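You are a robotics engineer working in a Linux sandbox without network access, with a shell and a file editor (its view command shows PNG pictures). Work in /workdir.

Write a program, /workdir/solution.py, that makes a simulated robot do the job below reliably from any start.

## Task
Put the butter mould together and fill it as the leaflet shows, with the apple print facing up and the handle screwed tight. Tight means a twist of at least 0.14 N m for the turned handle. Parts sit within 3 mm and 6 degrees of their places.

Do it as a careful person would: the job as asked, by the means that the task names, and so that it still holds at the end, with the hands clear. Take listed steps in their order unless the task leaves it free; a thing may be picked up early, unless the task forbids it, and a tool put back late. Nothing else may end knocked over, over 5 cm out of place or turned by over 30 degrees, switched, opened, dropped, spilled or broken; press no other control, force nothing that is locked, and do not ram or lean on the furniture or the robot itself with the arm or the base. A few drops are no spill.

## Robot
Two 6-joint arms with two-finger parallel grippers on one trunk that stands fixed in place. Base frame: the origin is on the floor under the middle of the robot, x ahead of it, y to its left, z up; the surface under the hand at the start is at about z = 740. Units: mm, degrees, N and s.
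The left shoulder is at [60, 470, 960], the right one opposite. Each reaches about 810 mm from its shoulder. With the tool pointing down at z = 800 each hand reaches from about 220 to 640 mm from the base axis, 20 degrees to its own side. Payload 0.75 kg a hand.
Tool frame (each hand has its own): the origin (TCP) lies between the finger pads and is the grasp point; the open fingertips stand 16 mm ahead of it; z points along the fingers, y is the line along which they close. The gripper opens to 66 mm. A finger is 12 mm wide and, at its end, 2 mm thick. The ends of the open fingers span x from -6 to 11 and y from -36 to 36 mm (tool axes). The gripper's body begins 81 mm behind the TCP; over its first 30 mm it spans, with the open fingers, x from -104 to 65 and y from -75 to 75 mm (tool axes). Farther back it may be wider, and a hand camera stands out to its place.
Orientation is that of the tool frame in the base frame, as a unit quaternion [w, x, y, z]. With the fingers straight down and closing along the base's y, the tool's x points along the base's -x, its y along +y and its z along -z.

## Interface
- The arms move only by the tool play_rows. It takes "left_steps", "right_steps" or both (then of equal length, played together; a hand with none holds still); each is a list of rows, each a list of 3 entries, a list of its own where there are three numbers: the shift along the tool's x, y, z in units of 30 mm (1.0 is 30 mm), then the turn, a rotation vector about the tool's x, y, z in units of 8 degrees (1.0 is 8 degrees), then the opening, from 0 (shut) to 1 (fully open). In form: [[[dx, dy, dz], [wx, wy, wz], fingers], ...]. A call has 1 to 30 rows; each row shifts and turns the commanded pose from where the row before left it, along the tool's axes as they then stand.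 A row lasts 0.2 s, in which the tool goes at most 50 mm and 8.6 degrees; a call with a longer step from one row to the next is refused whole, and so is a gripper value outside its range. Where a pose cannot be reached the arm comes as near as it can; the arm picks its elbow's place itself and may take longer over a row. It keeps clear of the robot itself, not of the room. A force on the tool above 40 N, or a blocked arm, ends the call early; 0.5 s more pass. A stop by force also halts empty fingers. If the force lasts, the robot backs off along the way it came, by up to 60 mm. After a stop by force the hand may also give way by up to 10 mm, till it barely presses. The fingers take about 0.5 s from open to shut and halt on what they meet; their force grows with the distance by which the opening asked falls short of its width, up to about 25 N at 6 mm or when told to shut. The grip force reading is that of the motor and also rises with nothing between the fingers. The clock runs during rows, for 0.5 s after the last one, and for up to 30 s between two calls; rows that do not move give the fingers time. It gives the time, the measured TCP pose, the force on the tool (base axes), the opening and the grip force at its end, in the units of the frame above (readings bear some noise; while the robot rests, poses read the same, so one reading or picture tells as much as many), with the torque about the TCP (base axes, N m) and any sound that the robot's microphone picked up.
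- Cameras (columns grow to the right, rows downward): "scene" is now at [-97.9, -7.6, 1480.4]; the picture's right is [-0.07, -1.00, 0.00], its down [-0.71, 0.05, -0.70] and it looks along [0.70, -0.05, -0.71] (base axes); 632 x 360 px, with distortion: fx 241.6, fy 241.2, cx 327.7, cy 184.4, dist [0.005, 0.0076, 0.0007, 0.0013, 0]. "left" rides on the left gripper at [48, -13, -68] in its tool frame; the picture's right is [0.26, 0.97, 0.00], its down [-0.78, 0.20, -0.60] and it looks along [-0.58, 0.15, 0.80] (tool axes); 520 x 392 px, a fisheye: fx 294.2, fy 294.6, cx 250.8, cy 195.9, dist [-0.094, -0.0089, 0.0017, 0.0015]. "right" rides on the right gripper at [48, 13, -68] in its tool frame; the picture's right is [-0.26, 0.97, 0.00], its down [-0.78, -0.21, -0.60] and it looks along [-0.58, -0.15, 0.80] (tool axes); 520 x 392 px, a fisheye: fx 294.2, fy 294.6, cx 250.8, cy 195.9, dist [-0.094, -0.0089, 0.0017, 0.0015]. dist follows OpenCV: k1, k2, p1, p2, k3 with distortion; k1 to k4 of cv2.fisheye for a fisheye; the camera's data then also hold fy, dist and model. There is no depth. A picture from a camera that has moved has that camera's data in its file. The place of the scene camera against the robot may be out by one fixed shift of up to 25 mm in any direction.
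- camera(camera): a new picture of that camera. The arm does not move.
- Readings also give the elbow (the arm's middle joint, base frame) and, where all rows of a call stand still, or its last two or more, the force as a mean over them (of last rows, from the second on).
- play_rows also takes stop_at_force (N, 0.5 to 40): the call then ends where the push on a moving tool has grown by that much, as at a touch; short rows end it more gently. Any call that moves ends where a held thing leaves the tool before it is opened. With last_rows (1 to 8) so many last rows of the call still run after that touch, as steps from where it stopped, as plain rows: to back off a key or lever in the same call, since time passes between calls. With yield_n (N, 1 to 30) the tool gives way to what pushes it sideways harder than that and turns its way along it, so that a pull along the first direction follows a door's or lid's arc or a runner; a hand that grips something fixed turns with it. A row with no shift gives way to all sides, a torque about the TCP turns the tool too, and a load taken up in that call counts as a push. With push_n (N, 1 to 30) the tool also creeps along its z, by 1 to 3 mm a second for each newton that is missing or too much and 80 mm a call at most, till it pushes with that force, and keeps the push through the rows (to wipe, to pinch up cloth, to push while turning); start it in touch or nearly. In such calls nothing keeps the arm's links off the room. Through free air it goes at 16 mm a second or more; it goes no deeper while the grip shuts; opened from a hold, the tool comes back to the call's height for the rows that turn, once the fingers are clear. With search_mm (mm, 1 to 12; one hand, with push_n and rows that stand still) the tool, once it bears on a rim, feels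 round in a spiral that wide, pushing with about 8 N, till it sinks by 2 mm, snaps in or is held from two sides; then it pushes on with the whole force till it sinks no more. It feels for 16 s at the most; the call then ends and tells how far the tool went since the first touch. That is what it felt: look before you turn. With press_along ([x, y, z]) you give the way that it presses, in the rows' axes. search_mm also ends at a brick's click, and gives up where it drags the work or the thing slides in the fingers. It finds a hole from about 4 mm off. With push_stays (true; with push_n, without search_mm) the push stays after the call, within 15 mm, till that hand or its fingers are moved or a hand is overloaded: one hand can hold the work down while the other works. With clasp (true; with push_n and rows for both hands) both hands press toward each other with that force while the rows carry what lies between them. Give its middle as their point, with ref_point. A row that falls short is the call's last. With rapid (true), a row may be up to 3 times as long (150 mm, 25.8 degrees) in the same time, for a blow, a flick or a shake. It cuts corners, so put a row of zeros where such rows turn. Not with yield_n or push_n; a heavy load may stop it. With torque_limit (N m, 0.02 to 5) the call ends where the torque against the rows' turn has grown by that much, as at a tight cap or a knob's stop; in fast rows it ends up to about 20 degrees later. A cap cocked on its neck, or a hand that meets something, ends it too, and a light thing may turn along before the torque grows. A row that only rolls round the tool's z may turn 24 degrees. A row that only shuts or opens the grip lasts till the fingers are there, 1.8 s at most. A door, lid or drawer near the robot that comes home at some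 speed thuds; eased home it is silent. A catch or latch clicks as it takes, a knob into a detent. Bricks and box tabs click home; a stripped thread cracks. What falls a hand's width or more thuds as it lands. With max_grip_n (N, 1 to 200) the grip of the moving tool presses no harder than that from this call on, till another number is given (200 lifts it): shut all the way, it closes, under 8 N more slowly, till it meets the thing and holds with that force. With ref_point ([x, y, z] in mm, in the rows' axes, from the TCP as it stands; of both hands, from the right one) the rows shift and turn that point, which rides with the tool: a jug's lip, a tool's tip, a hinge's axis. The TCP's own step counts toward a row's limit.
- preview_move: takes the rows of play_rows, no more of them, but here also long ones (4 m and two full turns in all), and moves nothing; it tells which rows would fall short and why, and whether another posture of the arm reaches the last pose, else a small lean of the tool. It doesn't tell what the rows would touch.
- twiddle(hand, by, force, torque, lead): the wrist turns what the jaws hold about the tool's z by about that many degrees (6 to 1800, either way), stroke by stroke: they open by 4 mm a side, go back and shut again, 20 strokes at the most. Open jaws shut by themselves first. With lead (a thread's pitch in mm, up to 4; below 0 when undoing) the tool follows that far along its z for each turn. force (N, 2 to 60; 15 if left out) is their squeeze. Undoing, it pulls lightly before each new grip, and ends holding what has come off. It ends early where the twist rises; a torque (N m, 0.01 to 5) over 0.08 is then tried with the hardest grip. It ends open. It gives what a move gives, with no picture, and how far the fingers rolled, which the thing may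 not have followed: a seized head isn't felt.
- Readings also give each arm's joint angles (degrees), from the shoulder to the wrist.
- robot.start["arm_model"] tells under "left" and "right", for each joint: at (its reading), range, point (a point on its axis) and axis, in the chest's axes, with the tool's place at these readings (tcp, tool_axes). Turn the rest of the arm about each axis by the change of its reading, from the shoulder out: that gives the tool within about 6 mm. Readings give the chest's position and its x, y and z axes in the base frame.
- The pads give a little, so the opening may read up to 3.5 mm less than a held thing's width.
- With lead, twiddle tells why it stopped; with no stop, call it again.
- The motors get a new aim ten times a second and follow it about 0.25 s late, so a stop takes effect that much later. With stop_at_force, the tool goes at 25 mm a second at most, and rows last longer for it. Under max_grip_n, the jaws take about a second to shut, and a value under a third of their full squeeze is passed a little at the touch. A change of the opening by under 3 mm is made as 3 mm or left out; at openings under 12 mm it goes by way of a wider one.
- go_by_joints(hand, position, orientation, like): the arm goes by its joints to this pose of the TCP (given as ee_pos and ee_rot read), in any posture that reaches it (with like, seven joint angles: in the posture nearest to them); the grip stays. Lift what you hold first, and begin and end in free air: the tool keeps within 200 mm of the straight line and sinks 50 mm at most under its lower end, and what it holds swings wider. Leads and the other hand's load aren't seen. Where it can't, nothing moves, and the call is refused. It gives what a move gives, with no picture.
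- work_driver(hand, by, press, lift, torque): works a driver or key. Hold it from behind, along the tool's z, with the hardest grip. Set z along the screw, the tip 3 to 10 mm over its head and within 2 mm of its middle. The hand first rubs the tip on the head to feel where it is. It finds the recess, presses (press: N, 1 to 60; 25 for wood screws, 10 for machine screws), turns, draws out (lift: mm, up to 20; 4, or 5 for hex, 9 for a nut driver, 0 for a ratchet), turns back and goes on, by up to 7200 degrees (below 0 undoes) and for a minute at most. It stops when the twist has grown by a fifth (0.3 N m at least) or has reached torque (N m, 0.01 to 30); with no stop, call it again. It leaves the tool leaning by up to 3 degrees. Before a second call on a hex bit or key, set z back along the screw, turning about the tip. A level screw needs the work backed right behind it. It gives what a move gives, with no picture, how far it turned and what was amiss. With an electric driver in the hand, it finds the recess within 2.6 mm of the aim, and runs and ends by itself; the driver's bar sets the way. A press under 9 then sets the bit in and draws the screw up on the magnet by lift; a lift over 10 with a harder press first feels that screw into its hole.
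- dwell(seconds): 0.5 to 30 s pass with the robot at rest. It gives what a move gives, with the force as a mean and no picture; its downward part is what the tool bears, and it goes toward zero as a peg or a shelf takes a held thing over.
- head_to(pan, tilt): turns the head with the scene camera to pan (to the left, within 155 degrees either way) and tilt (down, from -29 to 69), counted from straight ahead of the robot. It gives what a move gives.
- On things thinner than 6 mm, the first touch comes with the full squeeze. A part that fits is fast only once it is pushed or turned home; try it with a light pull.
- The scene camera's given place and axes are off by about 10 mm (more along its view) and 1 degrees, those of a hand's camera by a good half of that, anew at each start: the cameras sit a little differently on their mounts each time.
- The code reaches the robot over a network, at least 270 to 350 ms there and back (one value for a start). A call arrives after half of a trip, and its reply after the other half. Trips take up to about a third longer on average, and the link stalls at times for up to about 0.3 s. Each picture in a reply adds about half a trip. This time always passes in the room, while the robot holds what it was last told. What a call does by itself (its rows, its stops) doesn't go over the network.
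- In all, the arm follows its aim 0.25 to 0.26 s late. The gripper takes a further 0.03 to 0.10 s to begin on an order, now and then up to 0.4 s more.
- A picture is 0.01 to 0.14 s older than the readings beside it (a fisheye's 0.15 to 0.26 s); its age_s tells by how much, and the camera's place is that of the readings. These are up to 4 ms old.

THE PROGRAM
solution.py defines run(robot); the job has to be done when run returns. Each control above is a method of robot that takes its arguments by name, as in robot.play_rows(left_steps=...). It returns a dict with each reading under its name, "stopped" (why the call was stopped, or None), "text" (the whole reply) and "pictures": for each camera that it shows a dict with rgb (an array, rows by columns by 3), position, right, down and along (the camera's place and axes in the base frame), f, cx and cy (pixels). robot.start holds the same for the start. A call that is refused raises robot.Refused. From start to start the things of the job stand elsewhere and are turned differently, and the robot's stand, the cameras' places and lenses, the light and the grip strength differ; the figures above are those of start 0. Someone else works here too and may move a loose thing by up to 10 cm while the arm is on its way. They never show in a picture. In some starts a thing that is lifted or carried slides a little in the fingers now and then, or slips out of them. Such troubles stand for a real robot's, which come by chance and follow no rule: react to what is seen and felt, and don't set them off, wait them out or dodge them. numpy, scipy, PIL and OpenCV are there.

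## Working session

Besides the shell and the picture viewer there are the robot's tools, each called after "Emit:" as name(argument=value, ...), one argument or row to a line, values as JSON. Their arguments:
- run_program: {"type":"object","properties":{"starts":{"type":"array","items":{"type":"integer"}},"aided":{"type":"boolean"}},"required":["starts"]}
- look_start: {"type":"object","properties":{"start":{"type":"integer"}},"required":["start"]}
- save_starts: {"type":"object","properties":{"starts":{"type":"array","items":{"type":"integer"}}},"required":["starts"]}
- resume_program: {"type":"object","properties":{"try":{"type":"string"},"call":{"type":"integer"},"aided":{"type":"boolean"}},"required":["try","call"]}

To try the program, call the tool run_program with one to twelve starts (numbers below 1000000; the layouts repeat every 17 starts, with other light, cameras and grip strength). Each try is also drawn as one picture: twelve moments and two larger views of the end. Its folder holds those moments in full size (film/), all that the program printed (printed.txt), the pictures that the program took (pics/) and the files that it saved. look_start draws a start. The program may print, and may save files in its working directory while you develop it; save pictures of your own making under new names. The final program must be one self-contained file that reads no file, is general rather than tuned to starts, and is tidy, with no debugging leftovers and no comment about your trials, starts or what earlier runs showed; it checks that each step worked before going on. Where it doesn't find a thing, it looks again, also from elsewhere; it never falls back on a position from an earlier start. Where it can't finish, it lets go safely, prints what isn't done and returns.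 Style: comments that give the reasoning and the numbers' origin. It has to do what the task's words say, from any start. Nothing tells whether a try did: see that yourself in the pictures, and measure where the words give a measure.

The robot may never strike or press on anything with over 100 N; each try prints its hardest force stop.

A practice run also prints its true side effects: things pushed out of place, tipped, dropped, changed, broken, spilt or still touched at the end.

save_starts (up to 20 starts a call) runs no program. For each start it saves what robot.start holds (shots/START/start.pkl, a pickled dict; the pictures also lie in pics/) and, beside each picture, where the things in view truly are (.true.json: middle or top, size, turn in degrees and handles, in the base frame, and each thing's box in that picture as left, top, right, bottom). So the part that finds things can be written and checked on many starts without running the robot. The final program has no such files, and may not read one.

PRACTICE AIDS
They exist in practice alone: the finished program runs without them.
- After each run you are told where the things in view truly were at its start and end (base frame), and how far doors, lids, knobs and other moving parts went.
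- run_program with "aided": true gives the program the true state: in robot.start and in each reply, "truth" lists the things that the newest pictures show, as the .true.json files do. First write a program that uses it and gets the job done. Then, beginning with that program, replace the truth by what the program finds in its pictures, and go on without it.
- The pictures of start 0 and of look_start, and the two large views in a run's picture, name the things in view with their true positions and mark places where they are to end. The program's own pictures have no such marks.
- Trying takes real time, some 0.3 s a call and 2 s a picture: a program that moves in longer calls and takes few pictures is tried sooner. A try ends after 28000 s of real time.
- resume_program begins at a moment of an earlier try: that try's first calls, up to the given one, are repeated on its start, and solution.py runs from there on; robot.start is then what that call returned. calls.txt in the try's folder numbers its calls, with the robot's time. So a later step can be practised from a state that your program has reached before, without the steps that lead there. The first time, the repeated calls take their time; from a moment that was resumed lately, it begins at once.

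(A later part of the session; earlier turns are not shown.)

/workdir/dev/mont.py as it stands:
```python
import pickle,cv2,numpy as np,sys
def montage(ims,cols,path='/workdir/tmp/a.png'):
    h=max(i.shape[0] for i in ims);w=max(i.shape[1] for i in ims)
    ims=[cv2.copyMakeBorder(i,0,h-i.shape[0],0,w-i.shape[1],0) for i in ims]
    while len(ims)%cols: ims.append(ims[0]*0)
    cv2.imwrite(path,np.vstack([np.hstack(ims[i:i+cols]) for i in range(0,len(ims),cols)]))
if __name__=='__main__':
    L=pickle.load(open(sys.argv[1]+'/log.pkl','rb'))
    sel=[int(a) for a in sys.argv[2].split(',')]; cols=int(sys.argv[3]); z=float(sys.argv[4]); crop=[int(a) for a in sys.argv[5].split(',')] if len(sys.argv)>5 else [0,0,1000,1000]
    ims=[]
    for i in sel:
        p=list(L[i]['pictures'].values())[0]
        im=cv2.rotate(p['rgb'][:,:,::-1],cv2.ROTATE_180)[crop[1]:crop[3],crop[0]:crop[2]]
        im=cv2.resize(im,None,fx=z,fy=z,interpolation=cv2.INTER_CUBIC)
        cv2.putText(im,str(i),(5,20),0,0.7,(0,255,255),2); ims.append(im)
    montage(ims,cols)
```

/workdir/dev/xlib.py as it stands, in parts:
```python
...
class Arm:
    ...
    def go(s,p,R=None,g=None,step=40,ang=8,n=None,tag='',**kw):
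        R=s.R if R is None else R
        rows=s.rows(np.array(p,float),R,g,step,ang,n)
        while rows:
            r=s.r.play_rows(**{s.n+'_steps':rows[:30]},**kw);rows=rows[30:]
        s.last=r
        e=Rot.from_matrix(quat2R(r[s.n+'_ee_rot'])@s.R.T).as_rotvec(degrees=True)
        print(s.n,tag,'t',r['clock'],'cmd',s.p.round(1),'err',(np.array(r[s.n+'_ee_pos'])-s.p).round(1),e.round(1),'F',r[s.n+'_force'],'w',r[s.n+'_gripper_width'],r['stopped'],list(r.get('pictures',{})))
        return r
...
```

Emit:
run_program(
  starts=[190,191,192,193,194,198,200,203,204,205,215],
)

```text
start 190: the program ran to its end; ended at 1678 s after 505 calls; force stops 0; side effects: none; picture: runs/054_start190/film.png
truly, at the start (base frame, mm): mould base middle [370.0, 253.0, 756.0], turned 21.0 degrees; apple print board middle [551.0, 85.0, 746.0], turned 37.0 degrees; grooved side middle [554.0, 326.0, 786.0], turned -89.0 degrees; end board middle [535.0, -19.0, 781.0], turned -11.0 degrees; mould clamp middle [526.0, -262.0, 759.0], turned 173.0 degrees; grooved side middle [610.0, 327.0, 786.0], turned 91.0 degrees; end board middle [586.0, -29.0, 781.0], turned -11.0 degrees; mould clamp middle [605.0, -275.0, 759.0], turned -13.0 degrees; butter block middle [455.0, -332.0, 762.0], turned 89.0 degrees; pressing board middle [483.0, 482.0, 755.0], turned 104.0 degrees; turned handle middle [608.0, -121.0, 757.0], turned 170.0 degrees; butter slate middle [445.0, -170.0, 743.0], turned -90.0 degrees; long rack middle [582.0, 327.0, 750.0], turned -89.0 degrees; short rack middle [560.0, -24.0, 750.0], turned -101.0 degrees
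truly, at the end (base frame, mm): mould base middle [326.0, -18.0, 756.0], turned 135.0 degrees; apple print board middle [326.0, -18.0, 770.0], turned -45.0 degrees; grooved side middle [300.0, -44.0, 792.0], turned -45.0 degrees; end board middle [366.0, -59.0, 797.0], turned -45.0 degrees; mould clamp middle [378.0, -71.0, 824.0], turned 135.0 degrees; grooved side middle [351.0, 7.0, 792.0], turned 135.0 degrees; end board middle [286.0, 22.0, 797.0], turned -45.0 degrees; mould clamp middle [274.0, 34.0, 824.0], turned -45.0 degrees; pressing board middle [326.0, -19.0, 835.0], turned 133.0 degrees; turned handle middle [326.0, -19.0, 857.0], turned 142.0 degrees
Mishap: the print is not where it was. Looking again.
The mould is put together and filled, and its handle is tight.

start 191: the program ran to its end; ended at 1575 s after 471 calls; force stops 0; side effects: none; picture: runs/054_start191/film.png
truly, at the start (base frame, mm): mould base middle [374.0, 115.0, 756.0], turned 38.0 degrees; apple print board middle [436.0, 331.0, 746.0], turned 19.0 degrees; grooved side middle [559.0, 313.0, 786.0], turned -107.0 degrees; end board middle [569.0, -162.0, 781.0], turned -9.0 degrees; mould clamp middle [604.0, -282.0, 759.0], turned -179.0 degrees; grooved side middle [613.0, 297.0, 786.0], turned 73.0 degrees; end board middle [620.0, -170.0, 781.0], turned -9.0 degrees; mould clamp middle [570.0, 24.0, 759.0], turned 131.0 degrees; butter block middle [249.0, -219.0, 762.0], turned 20.0 degrees; pressing board middle [439.0, 455.0, 755.0], turned 47.0 degrees; turned handle middle [734.0, -342.0, 757.0], turned 97.0 degrees; butter slate middle [445.0, -170.0, 743.0], turned -90.0 degrees; short rack middle [595.0, -166.0, 750.0], turned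 -99.0 degrees; long rack middle [586.0, 305.0, 750.0], turned -107.0 degrees
truly, at the end (base frame, mm): mould base middle [332.0, 5.0, 756.0], turned 164.0 degrees; grooved side middle [322.0, -29.0, 792.0], turned -16.0 degrees; end board middle [278.0, 21.0, 797.0], turned -16.0 degrees; mould clamp middle [261.0, 26.0, 824.0], turned 164.0 degrees; grooved side middle [342.0, 40.0, 792.0], turned 164.0 degrees; end board middle [387.0, -11.0, 797.0], turned -16.0 degrees; mould clamp middle [404.0, -15.0, 824.0], turned 164.0 degrees; pressing board middle [332.0, 5.0, 835.0], turned 162.0 degrees; turned handle middle [332.0, 5.0, 857.0], turned 171.0 degrees
The mould is put together and filled, and its handle is tight.

start 192: the program ran to its end; ended at 1653 s after 497 calls; force stops 0; side effects: none; picture: runs/054_start192/film.png
truly, at the start (base frame, mm): mould base middle [434.0, 87.0, 756.0], turned 129.0 degrees; apple print board middle [656.0, 431.0, 746.0], turned 88.0 degrees; grooved side middle [533.0, 359.0, 786.0], turned -95.0 degrees; end board middle [541.0, -102.0, 781.0], turned -7.0 degrees; mould clamp middle [725.0, -333.0, 759.0], turned -173.0 degrees; grooved side middle [589.0, 354.0, 786.0], turned 85.0 degrees; end board middle [592.0, -108.0, 781.0], turned -7.0 degrees; mould clamp middle [586.0, -230.0, 759.0], turned 153.0 degrees; butter block middle [440.0, -175.0, 769.0], turned -142.0 degrees; pressing board middle [305.0, 395.0, 755.0], turned -15.0 degrees; turned handle middle [457.0, -315.0, 757.0], turned 68.0 degrees; long rack middle [561.0, 356.0, 750.0], turned -95.0 degrees; butter slate middle [452.0, -131.0, 743.0], turned -79.0 degrees; short rack middle [566.0, -105.0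, 750.0], turned -97.0 degrees
truly, at the end (base frame, mm): mould base middle [310.0, -24.0, 756.0], turned 90.0 degrees; grooved side middle [346.0, -24.0, 792.0], turned 89.0 degrees; end board middle [311.0, 34.0, 797.0], turned -90.0 degrees; mould clamp middle [311.0, 51.0, 824.0], turned 89.0 degrees; grooved side middle [274.0, -23.0, 792.0], turned -91.0 degrees; end board middle [310.0, -80.0, 797.0], turned -90.0 degrees; mould clamp middle [310.0, -97.0, 824.0], turned 89.0 degrees; pressing board middle [310.0, -23.0, 835.0], turned 87.0 degrees; turned handle middle [310.0, -23.0, 857.0], turned -87.0 degrees
The mould is put together and filled, and its handle is tight.

start 193: the program ran to its end; ended at 1650 s after 495 calls; force stops 0; side effects: none; picture: runs/054_start193/film.png
truly, at the start (base frame, mm): mould base middle [460.0, -33.0, 756.0], turned 32.0 degrees; apple print board middle [253.0, 92.0, 746.0], turned 127.0 degrees; grooved side middle [593.0, 198.0, 786.0], turned -95.0 degrees; end board middle [549.0, -265.0, 781.0], turned 7.0 degrees; mould clamp middle [657.0, -200.0, 759.0], turned -178.0 degrees; grooved side middle [648.0, 193.0, 786.0], turned 85.0 degrees; end board middle [600.0, -259.0, 781.0], turned 7.0 degrees; mould clamp middle [284.0, -337.0, 759.0], turned 25.0 degrees; butter block middle [363.0, -214.0, 767.0], turned 160.0 degrees; pressing board middle [297.0, 314.0, 755.0], turned 173.0 degrees; turned handle middle [606.0, -398.0, 757.0], turned 176.0 degrees; butter slate middle [437.0, -258.0, 743.0], turned -81.0 degrees; short rack middle [574.0, -262.0, 750.0], turned -83.0 degrees
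truly, at the end (base frame, mm): mould base middle [388.0, -39.0, 756.0], turned 135.0 degrees; apple print board middle [388.0, -39.0, 770.0], turned 135.0 degrees; grooved side middle [362.0, -65.0, 792.0], turned -45.0 degrees; end board middle [428.0, -79.0, 797.0], turned 135.0 degrees; mould clamp middle [336.0, 14.0, 824.0], turned 134.0 degrees; grooved side middle [413.0, -14.0, 792.0], turned 135.0 degrees; end board middle [348.0, 2.0, 797.0], turned -45.0 degrees; mould clamp middle [440.0, -92.0, 824.0], turned 134.0 degrees; pressing board middle [388.0, -39.0, 835.0], turned -48.0 degrees; turned handle middle [388.0, -39.0, 857.0], turned -32.0 degrees
The mould is put together and filled, and its handle is tight.

start 194: the program ran to its end; ended at 1642 s after 491 calls; force stops 0; side effects: none; picture: runs/054_start194/film.png
truly, at the start (base frame, mm): mould base middle [457.0, 144.0, 756.0], turned -99.0 degrees; apple print board middle [321.0, 310.0, 746.0], turned -87.0 degrees; grooved side middle [573.0, 309.0, 786.0], turned -90.0 degrees; end board middle [563.0, -101.0, 781.0], turned 7.0 degrees; mould clamp middle [603.0, 51.0, 759.0], turned -168.0 degrees; grooved side middle [629.0, 308.0, 786.0], turned 90.0 degrees; end board middle [614.0, -95.0, 781.0], turned 7.0 degrees; mould clamp middle [711.0, -225.0, 759.0], turned -119.0 degrees; butter block middle [433.0, -209.0, 762.0], turned -80.0 degrees; pressing board middle [728.0, 398.0, 755.0], turned 18.0 degrees; turned handle middle [449.0, -316.0, 757.0], turned 92.0 degrees; butter slate middle [445.0, -70.0, 743.0], turned -90.0 degrees; short rack middle [588.0, -98.0, 750.0], turned -83.0 degrees
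truly, at the end (base frame, mm): mould base middle [306.0, -37.0, 756.0], turned -104.0 degrees; grooved side middle [271.0, -28.0, 792.0], turned -105.0 degrees; end board middle [321.0, 18.0, 797.0], turned -104.0 degrees; mould clamp middle [287.0, -109.0, 824.0], turned -105.0 degrees; grooved side middle [341.0, -46.0, 792.0], turned 75.0 degrees; end board middle [291.0, -92.0, 797.0], turned -105.0 degrees; mould clamp middle [325.0, 35.0, 824.0], turned -105.0 degrees; pressing board middle [305.0, -38.0, 835.0], turned -107.0 degrees; turned handle middle [305.0, -38.0, 857.0], turned -108.0 degrees
The mould is put together and filled, and its handle is tight.

start 198: the program ran to its end; ended at 1756 s after 515 calls; force stops 0; side effects: none; picture: runs/054_start198/film.png
truly, at the start (base frame, mm): mould base middle [449.0, 53.0, 756.0], turned -178.0 degrees; apple print board middle [451.0, 317.0, 746.0], turned 7.0 degrees; grooved side middle [564.0, 354.0, 786.0], turned -105.0 degrees; end board middle [567.0, -200.0, 781.0], turned 3.0 degrees; mould clamp middle [663.0, -327.0, 759.0], turned 95.0 degrees; grooved side middle [618.0, 340.0, 786.0], turned 75.0 degrees; end board middle [619.0, -197.0, 781.0], turned 3.0 degrees; mould clamp middle [566.0, -398.0, 759.0], turned -49.0 degrees; butter block middle [318.0, -191.0, 762.0], turned -145.0 degrees; pressing board middle [461.0, 495.0, 755.0], turned 108.0 degrees; turned handle middle [449.0, -62.0, 757.0], turned 72.0 degrees; butter slate middle [445.0, -170.0, 743.0], turned -90.0 degrees; short rack middle [593.0, -198.0, 750.0], turned -87.0 degrees
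truly, at the end (base frame, mm): mould base middle [301.0, 3.0, 756.0], turned 105.0 degrees; grooved side middle [335.0, 13.0, 792.0], turned 105.0 degrees; end board middle [316.0, -52.0, 797.0], turned -75.0 degrees; mould clamp middle [320.0, -68.0, 824.0], turned 105.0 degrees; grooved side middle [266.0, -6.0, 792.0], turned -75.0 degrees; end board middle [286.0, 58.0, 797.0], turned -75.0 degrees; mould clamp middle [282.0, 75.0, 824.0], turned -75.0 degrees; pressing board middle [301.0, 4.0, 835.0], turned 103.0 degrees; turned handle middle [301.0, 4.0, 857.0], turned 111.0 degrees
The mould is put together and filled, and its handle is tight.

start 200: the program ran to its end; ended at 3910 s after 1120 calls; force stops 0; side effects: none; picture: runs/054_start200/film.png
truly, at the start (base frame, mm): mould base middle [568.0, 59.0, 756.0], turned -6.0 degrees; apple print board middle [356.0, 81.0, 746.0], turned -175.0 degrees; grooved side middle [507.0, 331.0, 786.0], turned -94.0 degrees; end board middle [556.0, -173.0, 781.0], turned 24.0 degrees; mould clamp middle [419.0, -312.0, 759.0], turned 78.0 degrees; grooved side middle [562.0, 327.0, 786.0], turned 86.0 degrees; end board middle [604.0, -152.0, 781.0], turned 24.0 degrees; mould clamp middle [600.0, -285.0, 759.0], turned 19.0 degrees; butter block middle [281.0, -69.0, 762.0], turned -110.0 degrees; pressing board middle [402.0, 342.0, 755.0], turned 74.0 degrees; turned handle middle [520.0, -305.0, 757.0], turned -138.0 degrees; butter slate middle [445.0, -170.0, 743.0], turned -90.0 degrees; short rack middle [580.0, -163.0, 750.0], turned -66.0 degrees
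truly, at the end (base frame, mm): mould base middle [341.0, -6.0, 756.0], turned -44.0 degrees; grooved side middle [316.0, -30.0, 792.0], turned -44.0 degrees; end board middle [300.0, 35.0, 797.0], turned 136.0 degrees; mould clamp middle [288.0, 47.0, 824.0], turned 136.0 degrees; grooved side middle [366.0, 21.0, 792.0], turned 136.0 degrees; end board middle [382.0, -44.0, 797.0], turned -44.0 degrees; mould clamp middle [394.0, -56.0, 824.0], turned 136.0 degrees; pressing board middle [342.0, -4.0, 835.0], turned -46.0 degrees; turned handle middle [342.0, -4.0, 858.0], turned 117.0 degrees
Mishap: the print is not where it was. Looking again.
Mishap: the end does not go in. Looking again.
Mishap: the end does not go in. Looking again.
Mishap: the end does not go in. Looking again.
Mishap: the fingers do not get down to the handle. Looking again.
Mishap: the fingers do not get down to the handle. Looking again.
Mishap: the fingers do not get down to the handle. Looking again.
Mishap: the fingers do not get down to the handle. Looking again.
Mishap: the fingers do not get down to the handle. Looking again.
Mishap: the handle does not get tight. Looking again.
Mishap: the handle does not get tight. Looking again.
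Stopped: the handle does not get tight. Not done: the handle is not tight.

start 203: the program ran to its end; ended at 1811 s after 538 calls; force stops 1, the hardest at 40 N; side effects: none; picture: runs/054_start203/film.png
truly, at the start (base frame, mm): mould base middle [360.0, 108.0, 756.0], turned -65.0 degrees; apple print board middle [593.0, 12.0, 746.0], turned 72.0 degrees; grooved side middle [594.0, 250.0, 786.0], turned -86.0 degrees; end board middle [563.0, -192.0, 781.0], turned 3.0 degrees; mould clamp middle [664.0, -153.0, 759.0], turned 176.0 degrees; grooved side middle [650.0, 254.0, 786.0], turned 94.0 degrees; end board middle [614.0, -189.0, 781.0], turned 3.0 degrees; mould clamp middle [638.0, -308.0, 759.0], turned -122.0 degrees; butter block middle [376.0, -377.0, 762.0], turned -62.0 degrees; pressing board middle [491.0, 482.0, 755.0], turned -158.0 degrees; turned handle middle [485.0, -333.0, 757.0], turned 123.0 degrees; butter slate middle [445.0, -170.0, 743.0], turned -90.0 degrees; short rack middle [589.0, -190.0, 750.0], turned -87.0 degrees
truly, at the end (base frame, mm): mould base middle [286.0, -32.0, 756.0], turned -90.0 degrees; grooved side middle [250.0, -31.0, 792.0], turned -90.0 degrees; end board middle [286.0, 25.0, 797.0], turned -91.0 degrees; mould clamp middle [286.0, 42.0, 824.0], turned -90.0 degrees; grooved side middle [322.0, -33.0, 792.0], turned 90.0 degrees; end board middle [286.0, -89.0, 797.0], turned -91.0 degrees; mould clamp middle [286.0, -106.0, 824.0], turned -90.0 degrees; pressing board middle [286.0, -32.0, 835.0], turned 88.0 degrees; turned handle middle [286.0, -32.0, 857.0], turned -91.0 degrees
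The mould is put together and filled, and its handle is tight.

start 204: the program ran to its end; ended at 2096 s after 612 calls; force stops 15, the hardest at 54 N; side effects: none; picture: runs/054_start204/film.png
truly, at the start (base frame, mm): mould base middle [554.0, -38.0, 756.0], turned 99.0 degrees; apple print board middle [392.0, 120.0, 746.0], turned 152.0 degrees; grooved side middle [603.0, 261.0, 786.0], turned -103.0 degrees; end board middle [534.0, -257.0, 781.0], turned -22.0 degrees; mould clamp middle [594.0, -395.0, 759.0], turned -104.0 degrees; grooved side middle [658.0, 248.0, 786.0], turned 77.0 degrees; end board middle [583.0, -276.0, 781.0], turned -22.0 degrees; mould clamp middle [573.0, -486.0, 759.0], turned 89.0 degrees; butter block middle [359.0, -119.0, 762.0], turned 78.0 degrees; pressing board middle [484.0, 362.0, 755.0], turned -132.0 degrees; turned handle middle [660.0, -269.0, 757.0], turned -129.0 degrees; butter slate middle [445.0, -270.0, 743.0], turned -90.0 degrees; short rack middle [559.0, -267.0, 750.0], turned -112.0 degrees; long rack middle [630.0, 254.0, 750.0], turned -103.0 degrees
truly, at the end (base frame, mm): mould base middle [328.0, -20.0, 756.0], turned 135.0 degrees; grooved side middle [303.0, -46.0, 792.0], turned -45.0 degrees; end board middle [369.0, -61.0, 797.0], turned 135.0 degrees; mould clamp middle [276.0, 31.0, 823.0], turned -45.0 degrees; grooved side middle [353.0, 5.0, 792.0], turned 135.0 degrees; end board middle [289.0, 19.0, 797.0], turned 135.0 degrees; mould clamp middle [380.0, -73.0, 823.0], turned 135.0 degrees; butter block middle [329.0, -21.0, 798.0], turned -45.0 degrees; pressing board middle [276.0, -183.0, 755.0], turned 150.0 degrees; turned handle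 middle [275.0, -183.0, 781.0], turned -40.0 degrees
Mishap: the end is not seen in its seat. Looking again.
Mishap: the handle is not seen in the hand. Looking again.
Mishap: stopped in row 11 (right hand): the force on the tool passed its limit at 40 N (the readings are from after the stop); the commanded pose is now the measured one. Looking again.
Mishap: stopped in row 14 (right hand): the force on the tool passed its limit at 40 N (the readings are from after the stop); the commanded pose is now the measured one. Looking again.
Mishap: stopped in row 9 (right hand): the force on the tool passed its limit at 40 N (the readings are from after the stop); the commanded pose is now the measured one. Looking again.
Mishap: stopped in row 11 (right hand): the force on the tool passed its limit at 43 N (the readings are from after the stop); the commanded pose is now the measured one. Looking again.
Stopped: not to be found: handle. Not done: the handle is not in place; the handle is not tight.

start 205: the program ran to its end; ended at 1814 s after 545 calls; force stops 0; side effects: none; picture: runs/054_start205/film.png
truly, at the start (base frame, mm): mould base middle [437.0, 31.0, 756.0], turned 19.0 degrees; apple print board middle [381.0, 293.0, 746.0], turned 98.0 degrees; grooved side middle [500.0, 330.0, 786.0], turned -105.0 degrees; end board middle [594.0, -162.0, 781.0], turned 22.0 degrees; mould clamp middle [596.0, 86.0, 759.0], turned 178.0 degrees; grooved side middle [554.0, 315.0, 786.0], turned 75.0 degrees; end board middle [642.0, -142.0, 781.0], turned 22.0 degrees; mould clamp middle [246.0, -108.0, 759.0], turned 134.0 degrees; butter block middle [741.0, -382.0, 762.0], turned -139.0 degrees; pressing board middle [394.0, 482.0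, 755.0], turned -42.0 degrees; turned handle middle [364.0, -219.0, 757.0], turned -16.0 degrees; butter slate middle [445.0, -170.0, 743.0], turned -90.0 degrees; long rack middle [527.0, 322.0, 750.0], turned -105.0 degrees
truly, at the end (base frame, mm): mould base middle [328.0, 23.0, 756.0], turned -15.0 degrees; grooved side middle [319.0, -12.0, 792.0], turned -15.0 degrees; end board middle [273.0, 37.0, 797.0], turned -15.0 degrees; mould clamp middle [400.0, 3.0, 824.0], turned 165.0 degrees; grooved side middle [338.0, 57.0, 792.0], turned 165.0 degrees; end board middle [383.0, 7.0, 797.0], turned -15.0 degrees; mould clamp middle [257.0, 42.0, 824.0], turned 165.0 degrees; pressing board middle [327.0, 23.0, 835.0], turned -16.0 degrees; turned handle middle [327.0, 23.0, 857.0], turned -13.0 degrees
Mishap: the press is not where it was. Looking again.
The mould is put together and filled, and its handle is tight.

start 215: the program ran to its end; ended at 1662 s after 491 calls; force stops 0; side effects: none; picture: runs/054_start215/film.png
truly, at the start (base frame, mm): mould base middle [449.0, 53.0, 756.0], turned -178.0 degrees; apple print board middle [451.0, 317.0, 746.0], turned 7.0 degrees; grooved side middle [564.0, 354.0, 786.0], turned -105.0 degrees; end board middle [567.0, -200.0, 781.0], turned 3.0 degrees; mould clamp middle [663.0, -327.0, 759.0], turned 95.0 degrees; grooved side middle [618.0, 340.0, 786.0], turned 75.0 degrees; end board middle [619.0, -197.0, 781.0], turned 3.0 degrees; mould clamp middle [566.0, -398.0, 759.0], turned -49.0 degrees; butter block middle [318.0, -191.0, 762.0], turned -145.0 degrees; pressing board middle [461.0, 495.0, 755.0], turned 108.0 degrees; turned handle middle [449.0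, -62.0, 757.0], turned 72.0 degrees; butter slate middle [445.0, -170.0, 743.0], turned -90.0 degrees; short rack middle [593.0, -198.0, 750.0], turned -87.0 degrees; long rack middle [591.0, 347.0, 750.0], turned -105.0 degrees
truly, at the end (base frame, mm): mould base middle [307.0, 30.0, 756.0], turned 104.0 degrees; grooved side middle [341.0, 39.0, 792.0], turned 104.0 degrees; end board middle [292.0, 86.0, 797.0], turned -76.0 degrees; mould clamp middle [324.0, -41.0, 824.0], turned 104.0 degrees; grooved side middle [272.0, 22.0, 792.0], turned -76.0 degrees; end board middle [320.0, -25.0, 797.0], turned -76.0 degrees; mould clamp middle [289.0, 103.0, 824.0], turned -76.0 degrees; pressing board middle [306.0, 31.0, 835.0], turned -78.0 degrees; turned handle middle [306.0, 31.0, 857.0], turned -73.0 degrees
The mould is put together and filled, and its handle is tight.
```

View /workdir/runs/054_start200/film.png

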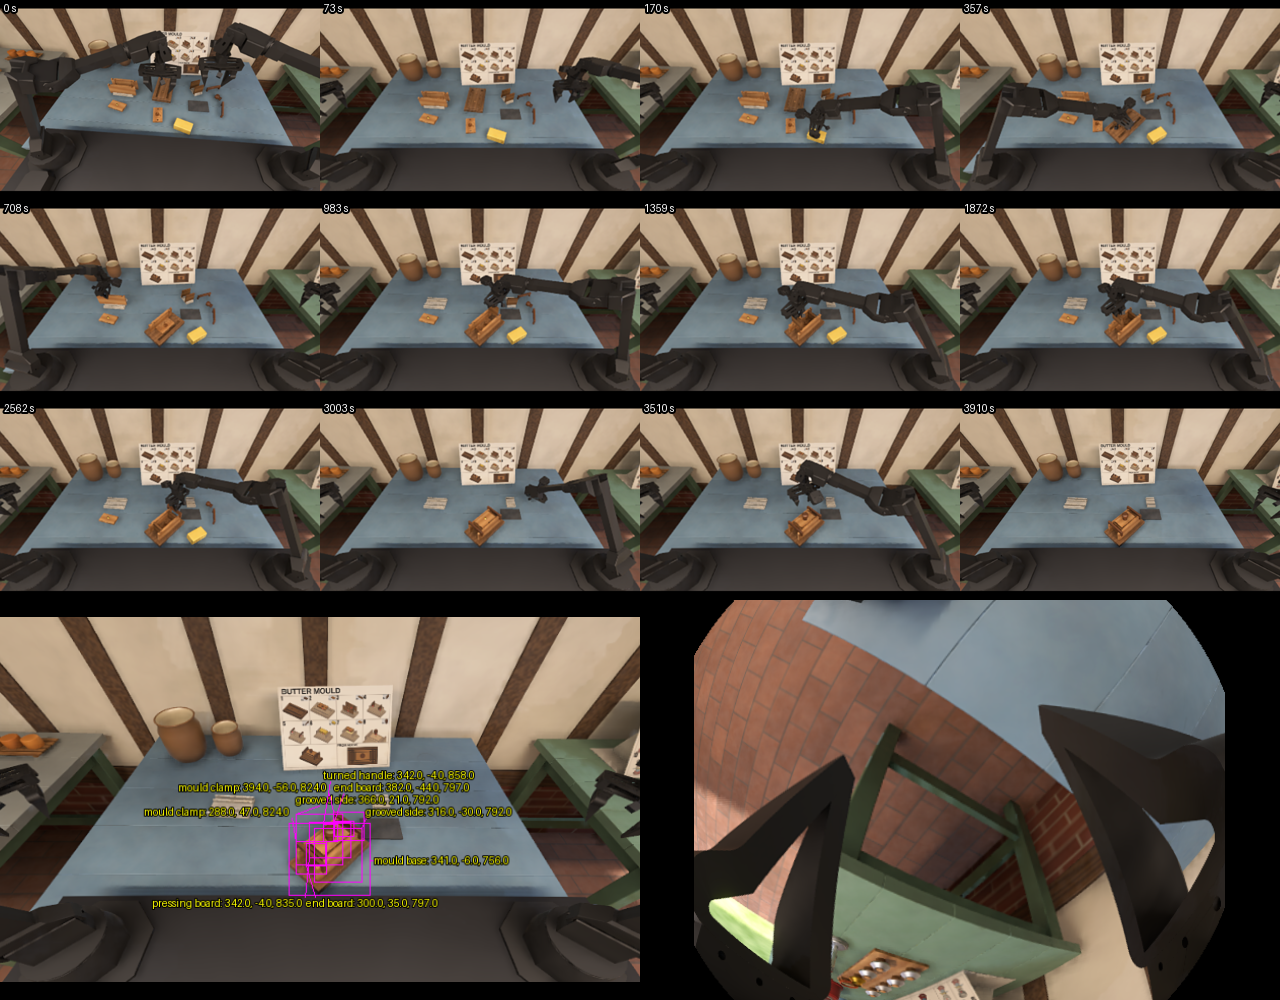

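View /workdir/runs/054_start204/film.png

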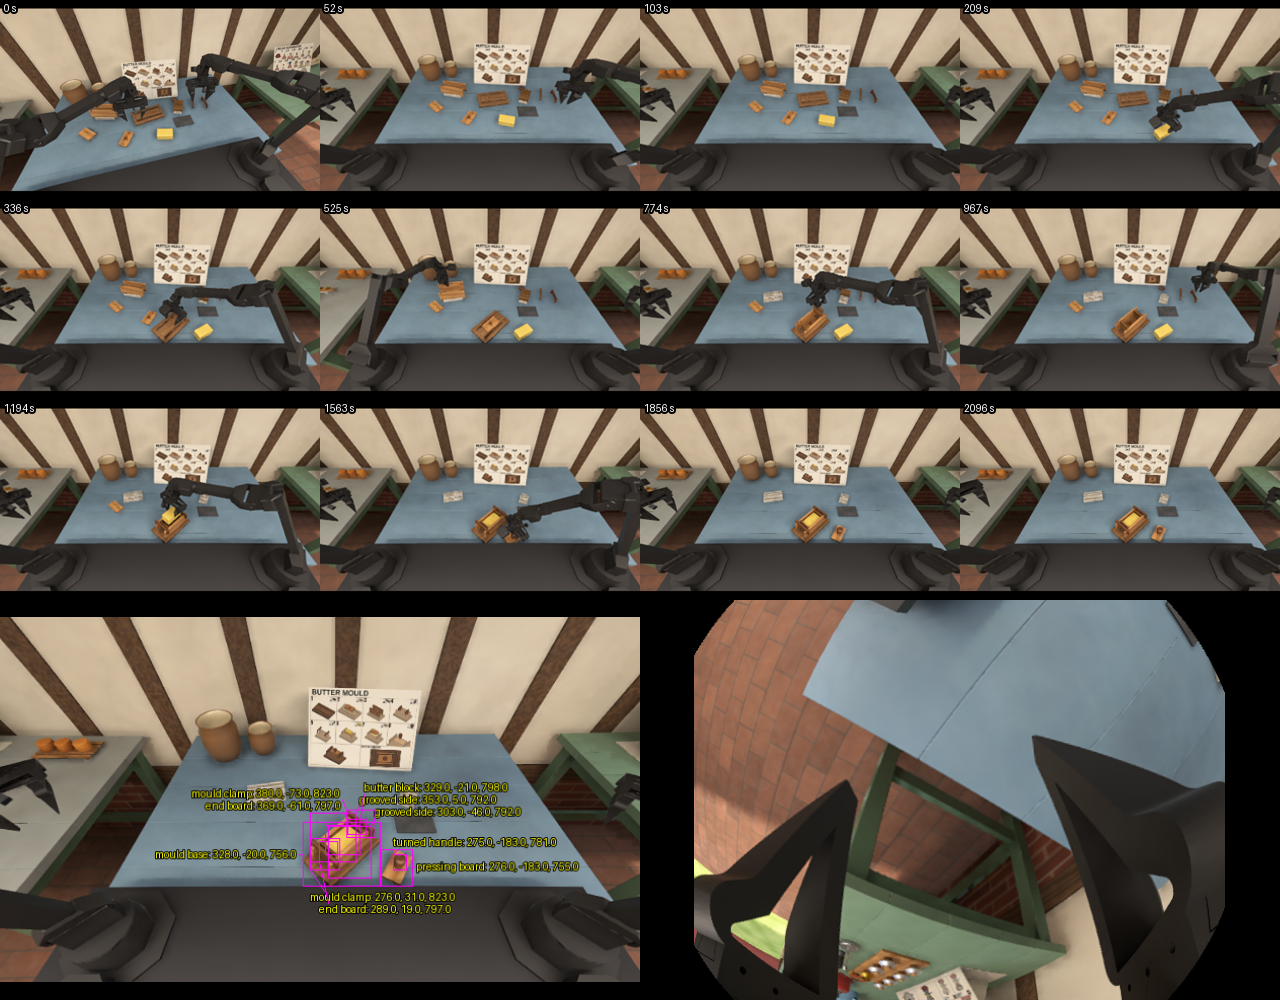

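```bash
cd /workdir; cat dev/pm.py; cat dev/res.sh dev/b.sh dev/n.sh; cat dev/note.py; ls runs/054_start200/pics | grep png | tr '\n' ' ' | sed 's/.png//g; s/_right/r/g; s/_left/l/g; s/_scene/s/g'; echo; ls runs/054_start204/pics | grep png | tr '\n' ' '| sed 's/.png//g; s/_right/r/g; s/_left/l/g; s/_scene/s/g'
```

```text
"montage of a run's own pictures: pm.py RUN n1,n2,.. cols zoom"
import sys,glob,cv2
from mont import montage
ims=[]
for n in sys.argv[2].split(','):
    f=glob.glob(f'/workdir/runs/{sys.argv[1]}*/pics/{int(n):03d}_*.png')[0]
    im=cv2.imread(f)
    if 'scene' not in f: im=cv2.rotate(im,cv2.ROTATE_180)
    z=float(sys.argv[4]);im=cv2.resize(im,None,fx=z,fy=z,interpolation=cv2.INTER_CUBIC)
    cv2.putText(im,n,(5,20),0,.7,(0,255,255),2);ims.append(im)
montage(ims,int(sys.argv[3]))
# res.sh RUN CK STEPS: builds a program that resumes at a checkpoint and ends after so many steps
cd /workdir; cat > tmp/res.py <<X
RESUME='/workdir/runs/$1/ck$2.pkl'
_ck=checkpoint;_n=[0]
def checkpoint(J):
    _n[0]+=1
    if _n[0]>$3: raise SystemExit
    _ck(J)
X
python dev/build.py dev/rec.py dev/note.py dev/x_4.py tmp/res.py
cd /workdir && python dev/build.py dev/rec.py dev/note.py dev/x_4.py && python -m py_compile solution.py
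# notes of a run between two call numbers, without the routine lines
awk -v a=$2 -v b=$3 '{n=substr($1,2)+0} n>=a && n<=b' /workdir/runs/$1*/notes.txt | grep -vE "${4:- (hold|mould) }" | cut -c1-${5:-120}
np.set_printoptions(suppress=True,linewidth=170,precision=1)
def _f(x):
    if isinstance(x,(float,np.floating)): return round(float(x),2)
    if isinstance(x,dict): return ' '.join(f'{k}:{_f(v)}' for k,v in x.items())
    if isinstance(x,tuple): return ' '.join(str(_f(v)) for v in x)
    if isinstance(x,np.ndarray): return '['+' '.join(f'{v:.1f}' for v in x.ravel())+']'
    return x
ROBOT=None
def note(*a):
    line=' '.join(str(v) for v in [f'[{len(ROBOT.log)-1+globals().get("OFFSET",0) if ROBOT else 0}]',*[_f(x) for x in a]])
    real=ROBOT is not None and type(ROBOT._r).__name__!="Fake"
    if real: open('notes.txt','a').write(line+'\n')
    if not real or str(a[0]).isupper(): print(line[:150])
000l 000r 000s 006s 010l 012l 015l 017l 020l 023l 029r 031r 034r 036r 039r 042r 044r 047r 050r 052r 055r 058r 062l 065l 067l 070l 072l 075l 077l 080s 083r 087r 093r 095r 1007r 1010r 1014r 1017r 1020r 1025r 102r 1031r 1033r 1035r 1038r 1043r 1054r 1057r 1060r 1065r 1069r 106l 1074r 1080r 1082r 1084r 1087r 1092r 1095r 1099r 1103r 1108r 1110r 1112r 1115r 1119r 111l 1122r 1127r 1132r 113l 1142r 1144r 1146r 1149r 1152r 1157r 1162r 1167r 116l 1172r 1174r 1176r 1181r 1183r 1185r 1189r 118l 1191r 1193r 123l 133l 135l 139l 146l 149l 158l 160l 163l 168l 170l 176l 180l 185l 188l 190l 195l 203l 206l 212l 214l 220l 222l 225l 231l 236l 239l 244l 247l 250l 254l 260l 263l 268l 272l 280l 282l 287l 293l 297l 300l 304r 309r 318r 320r 323r 330r 332r 337r 342r 350r 353r 355r 358r 365r 368r 373r 378r 380r 382r 388r 393r 398r 401r 403r 407r 412r 417r 420r 423r 424r 428r 433r 438r 443r 447r 448r 454r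 460r 462r 464r 466r 469r 471r 476r 478r 483r 486r 490r 495r 496r 499r 504r 509r 512r 518r 520r 523r 528r 533r 538r 542r 544r 547r 551r 556r 561r 566r 568r 574r 581r 583r 585r 587r 589r 591r 595r 598r 603r 608r 613r 618r 619r 622r 628r 633r 636r 639r 641r 644r 649r 654r 660r 665r 667r 670r 675r 680r 685r 691r 692r 698r 704r 706r 708r 710r 712r 714r 720r 722r 728r 733r 738r 743r 745r 747r 752r 757r 763r 766r 773r 776r 778r 783r 787r 789r 792r 797r 802r 805r 807r 810r 814r 817r 822r 825r 829r 832r 834r 838r 843r 846r 850r 855r 859r 863r 867r 870r 873l 876l 883l 887l 892l 895l 897l 900l 903r 906r 910r 912r 918r 920r 924r 929r 932r 938r 941r 946r 952r 955r 958r 963r 967r 970r 973r 976r 981r 988r 991r 996r 
000l 000r 000s 005s 009l 011l 014l 016l 019l 022l 028r 030r 033r 035r 038r 041r 043r 046r 048r 051r 054r 057r 061l 064l 066l 069l 071l 074l 076l 079s 082r 086r 092r 094r 101r 103r 109r 119r 122r 125r 133r 135r 144r 147l 151l 155l 158l 161l 167l 171l 175l 178l 181l 185l 196l 199l 202l 208l 211l 215l 218l 223l 227l 229l 232l 238l 241l 247l 250l 254l 258l 262r 265r 271r 273r 275r 279r 287r 290r 293r 297r 301r 304r 306r 308r 311r 313r 318r 321r 329r 332r 336r 338r 340r 343r 345r 349r 352r 357r 363r 367r 370r 372r 377r 381r 384r 387r 390r 395r 398r 400r 403r 407r 410r 414r 416r 420r 423r 426l 430l 435l 438l 442l 444l 446l 449l 454r 459r 464r 467r 473r 476r 478r 482r 485r 491r 494r 498r 504r 507r 511r 514r 518r 522r 534r 543r 554r 567r 569r 571r 574r 576r 578r 580r 582r 584r 586r 588r 590r 592r 595l 597l 599l 602l 604l 606l 608l 610s 612l 614l 616l 618l 620l 622l 624l 627r 629r 631r 633r 635r 637r 640r 642s 644l 646l 648l 650l 652l 654l 656l 659r 661r 663r 665r 667r 669r 671r 673s 
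```

```bash
cd /workdir/dev; python pm.py 054_start204 491,494,498,504,507,511,514,518,522,534,543,554 4 0.72; cp ../tmp/a.png ../tmp/b.png;  python pm.py 054_start200 1014,1017,1020,1025,1031,1033,1035,1038,1043,1054,1057,1060 4 0.72; cat ../runs/054_start204/pics/504_right.json; echo; sed -n 440,510p ../runs/054_start204/calls.txt | sed 's/play_rows/p/; s/camera/CAM/; s/ s / /' | tr '\n' ';'
```

```text
{"position": [561.8, -490.9, 870.6], "right": [-0.9461, -0.3229, -0.0244], "down": [-0.2813, 0.7821, 0.5559], "along": [-0.1606, 0.5328, -0.8308], "f": 294.2, "cx": 250.8, "cy": 195.9, "fy": 294.6, "dist": [-0.094, -0.0089, 0.0017, 0.0015], "model": "fisheye", "age_s": 0.213}
440 1474.9 CAM;441 1481.2 p;442 1482.9 p;443 1488.0 p;444 1491.9 p;445 1492.2 CAM;446 1500.8 p;447 1502.9 p;448 1503.3 CAM;449 1509.5 p;450 1513.3 p;451 1517.0 p;452 1517.3 CAM;453 1522.5 p;454 1526.2 p;455 1526.5 CAM;456 1532.3 p;457 1536.9 p;458 1541.2 p;459 1541.5 CAM;460 1548.1 p;461 1555.4 p;462 1556.8 p;463 1557.1 CAM;464 1562.7 p;465 1564.8 p;466 1568.3 p;467 1569.6 p;468 1571.9 p;469 1574.9 p;470 1582.5 p;471 1584.5 p;472 1589.0 p;473 1596.0 p;474 1596.3 CAM;475 1601.9 p;476 1604.0 p;477 1606.5 p;478 1610.0 p;479 1617.7 p;480 1619.8 p;481 1624.1 p;482 1626.5 p;483 1626.9 CAM;484 1632.7 p;485 1634.8 p;486 1639.0 p;487 1642.7 p;488 1645.0 p;489 1647.6 p;490 1655.2 p;491 1657.2 p;492 1660.5 p;493 1660.9 CAM;494 1666.5 p;495 1668.5 p;496 1672.2 p;497 1676.0 p;498 1679.9 p;499 1682.0 p;500 1684.0 p;501 1687.0 p;502 1688.5 p;503 1694.4 p;504 1699.1 p;505 1702.4 p;506 1702.7 CAM;507 1707.0 p;508 1707.3 CAM;509 1713.8 p;510 1714.2 CAM;
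```

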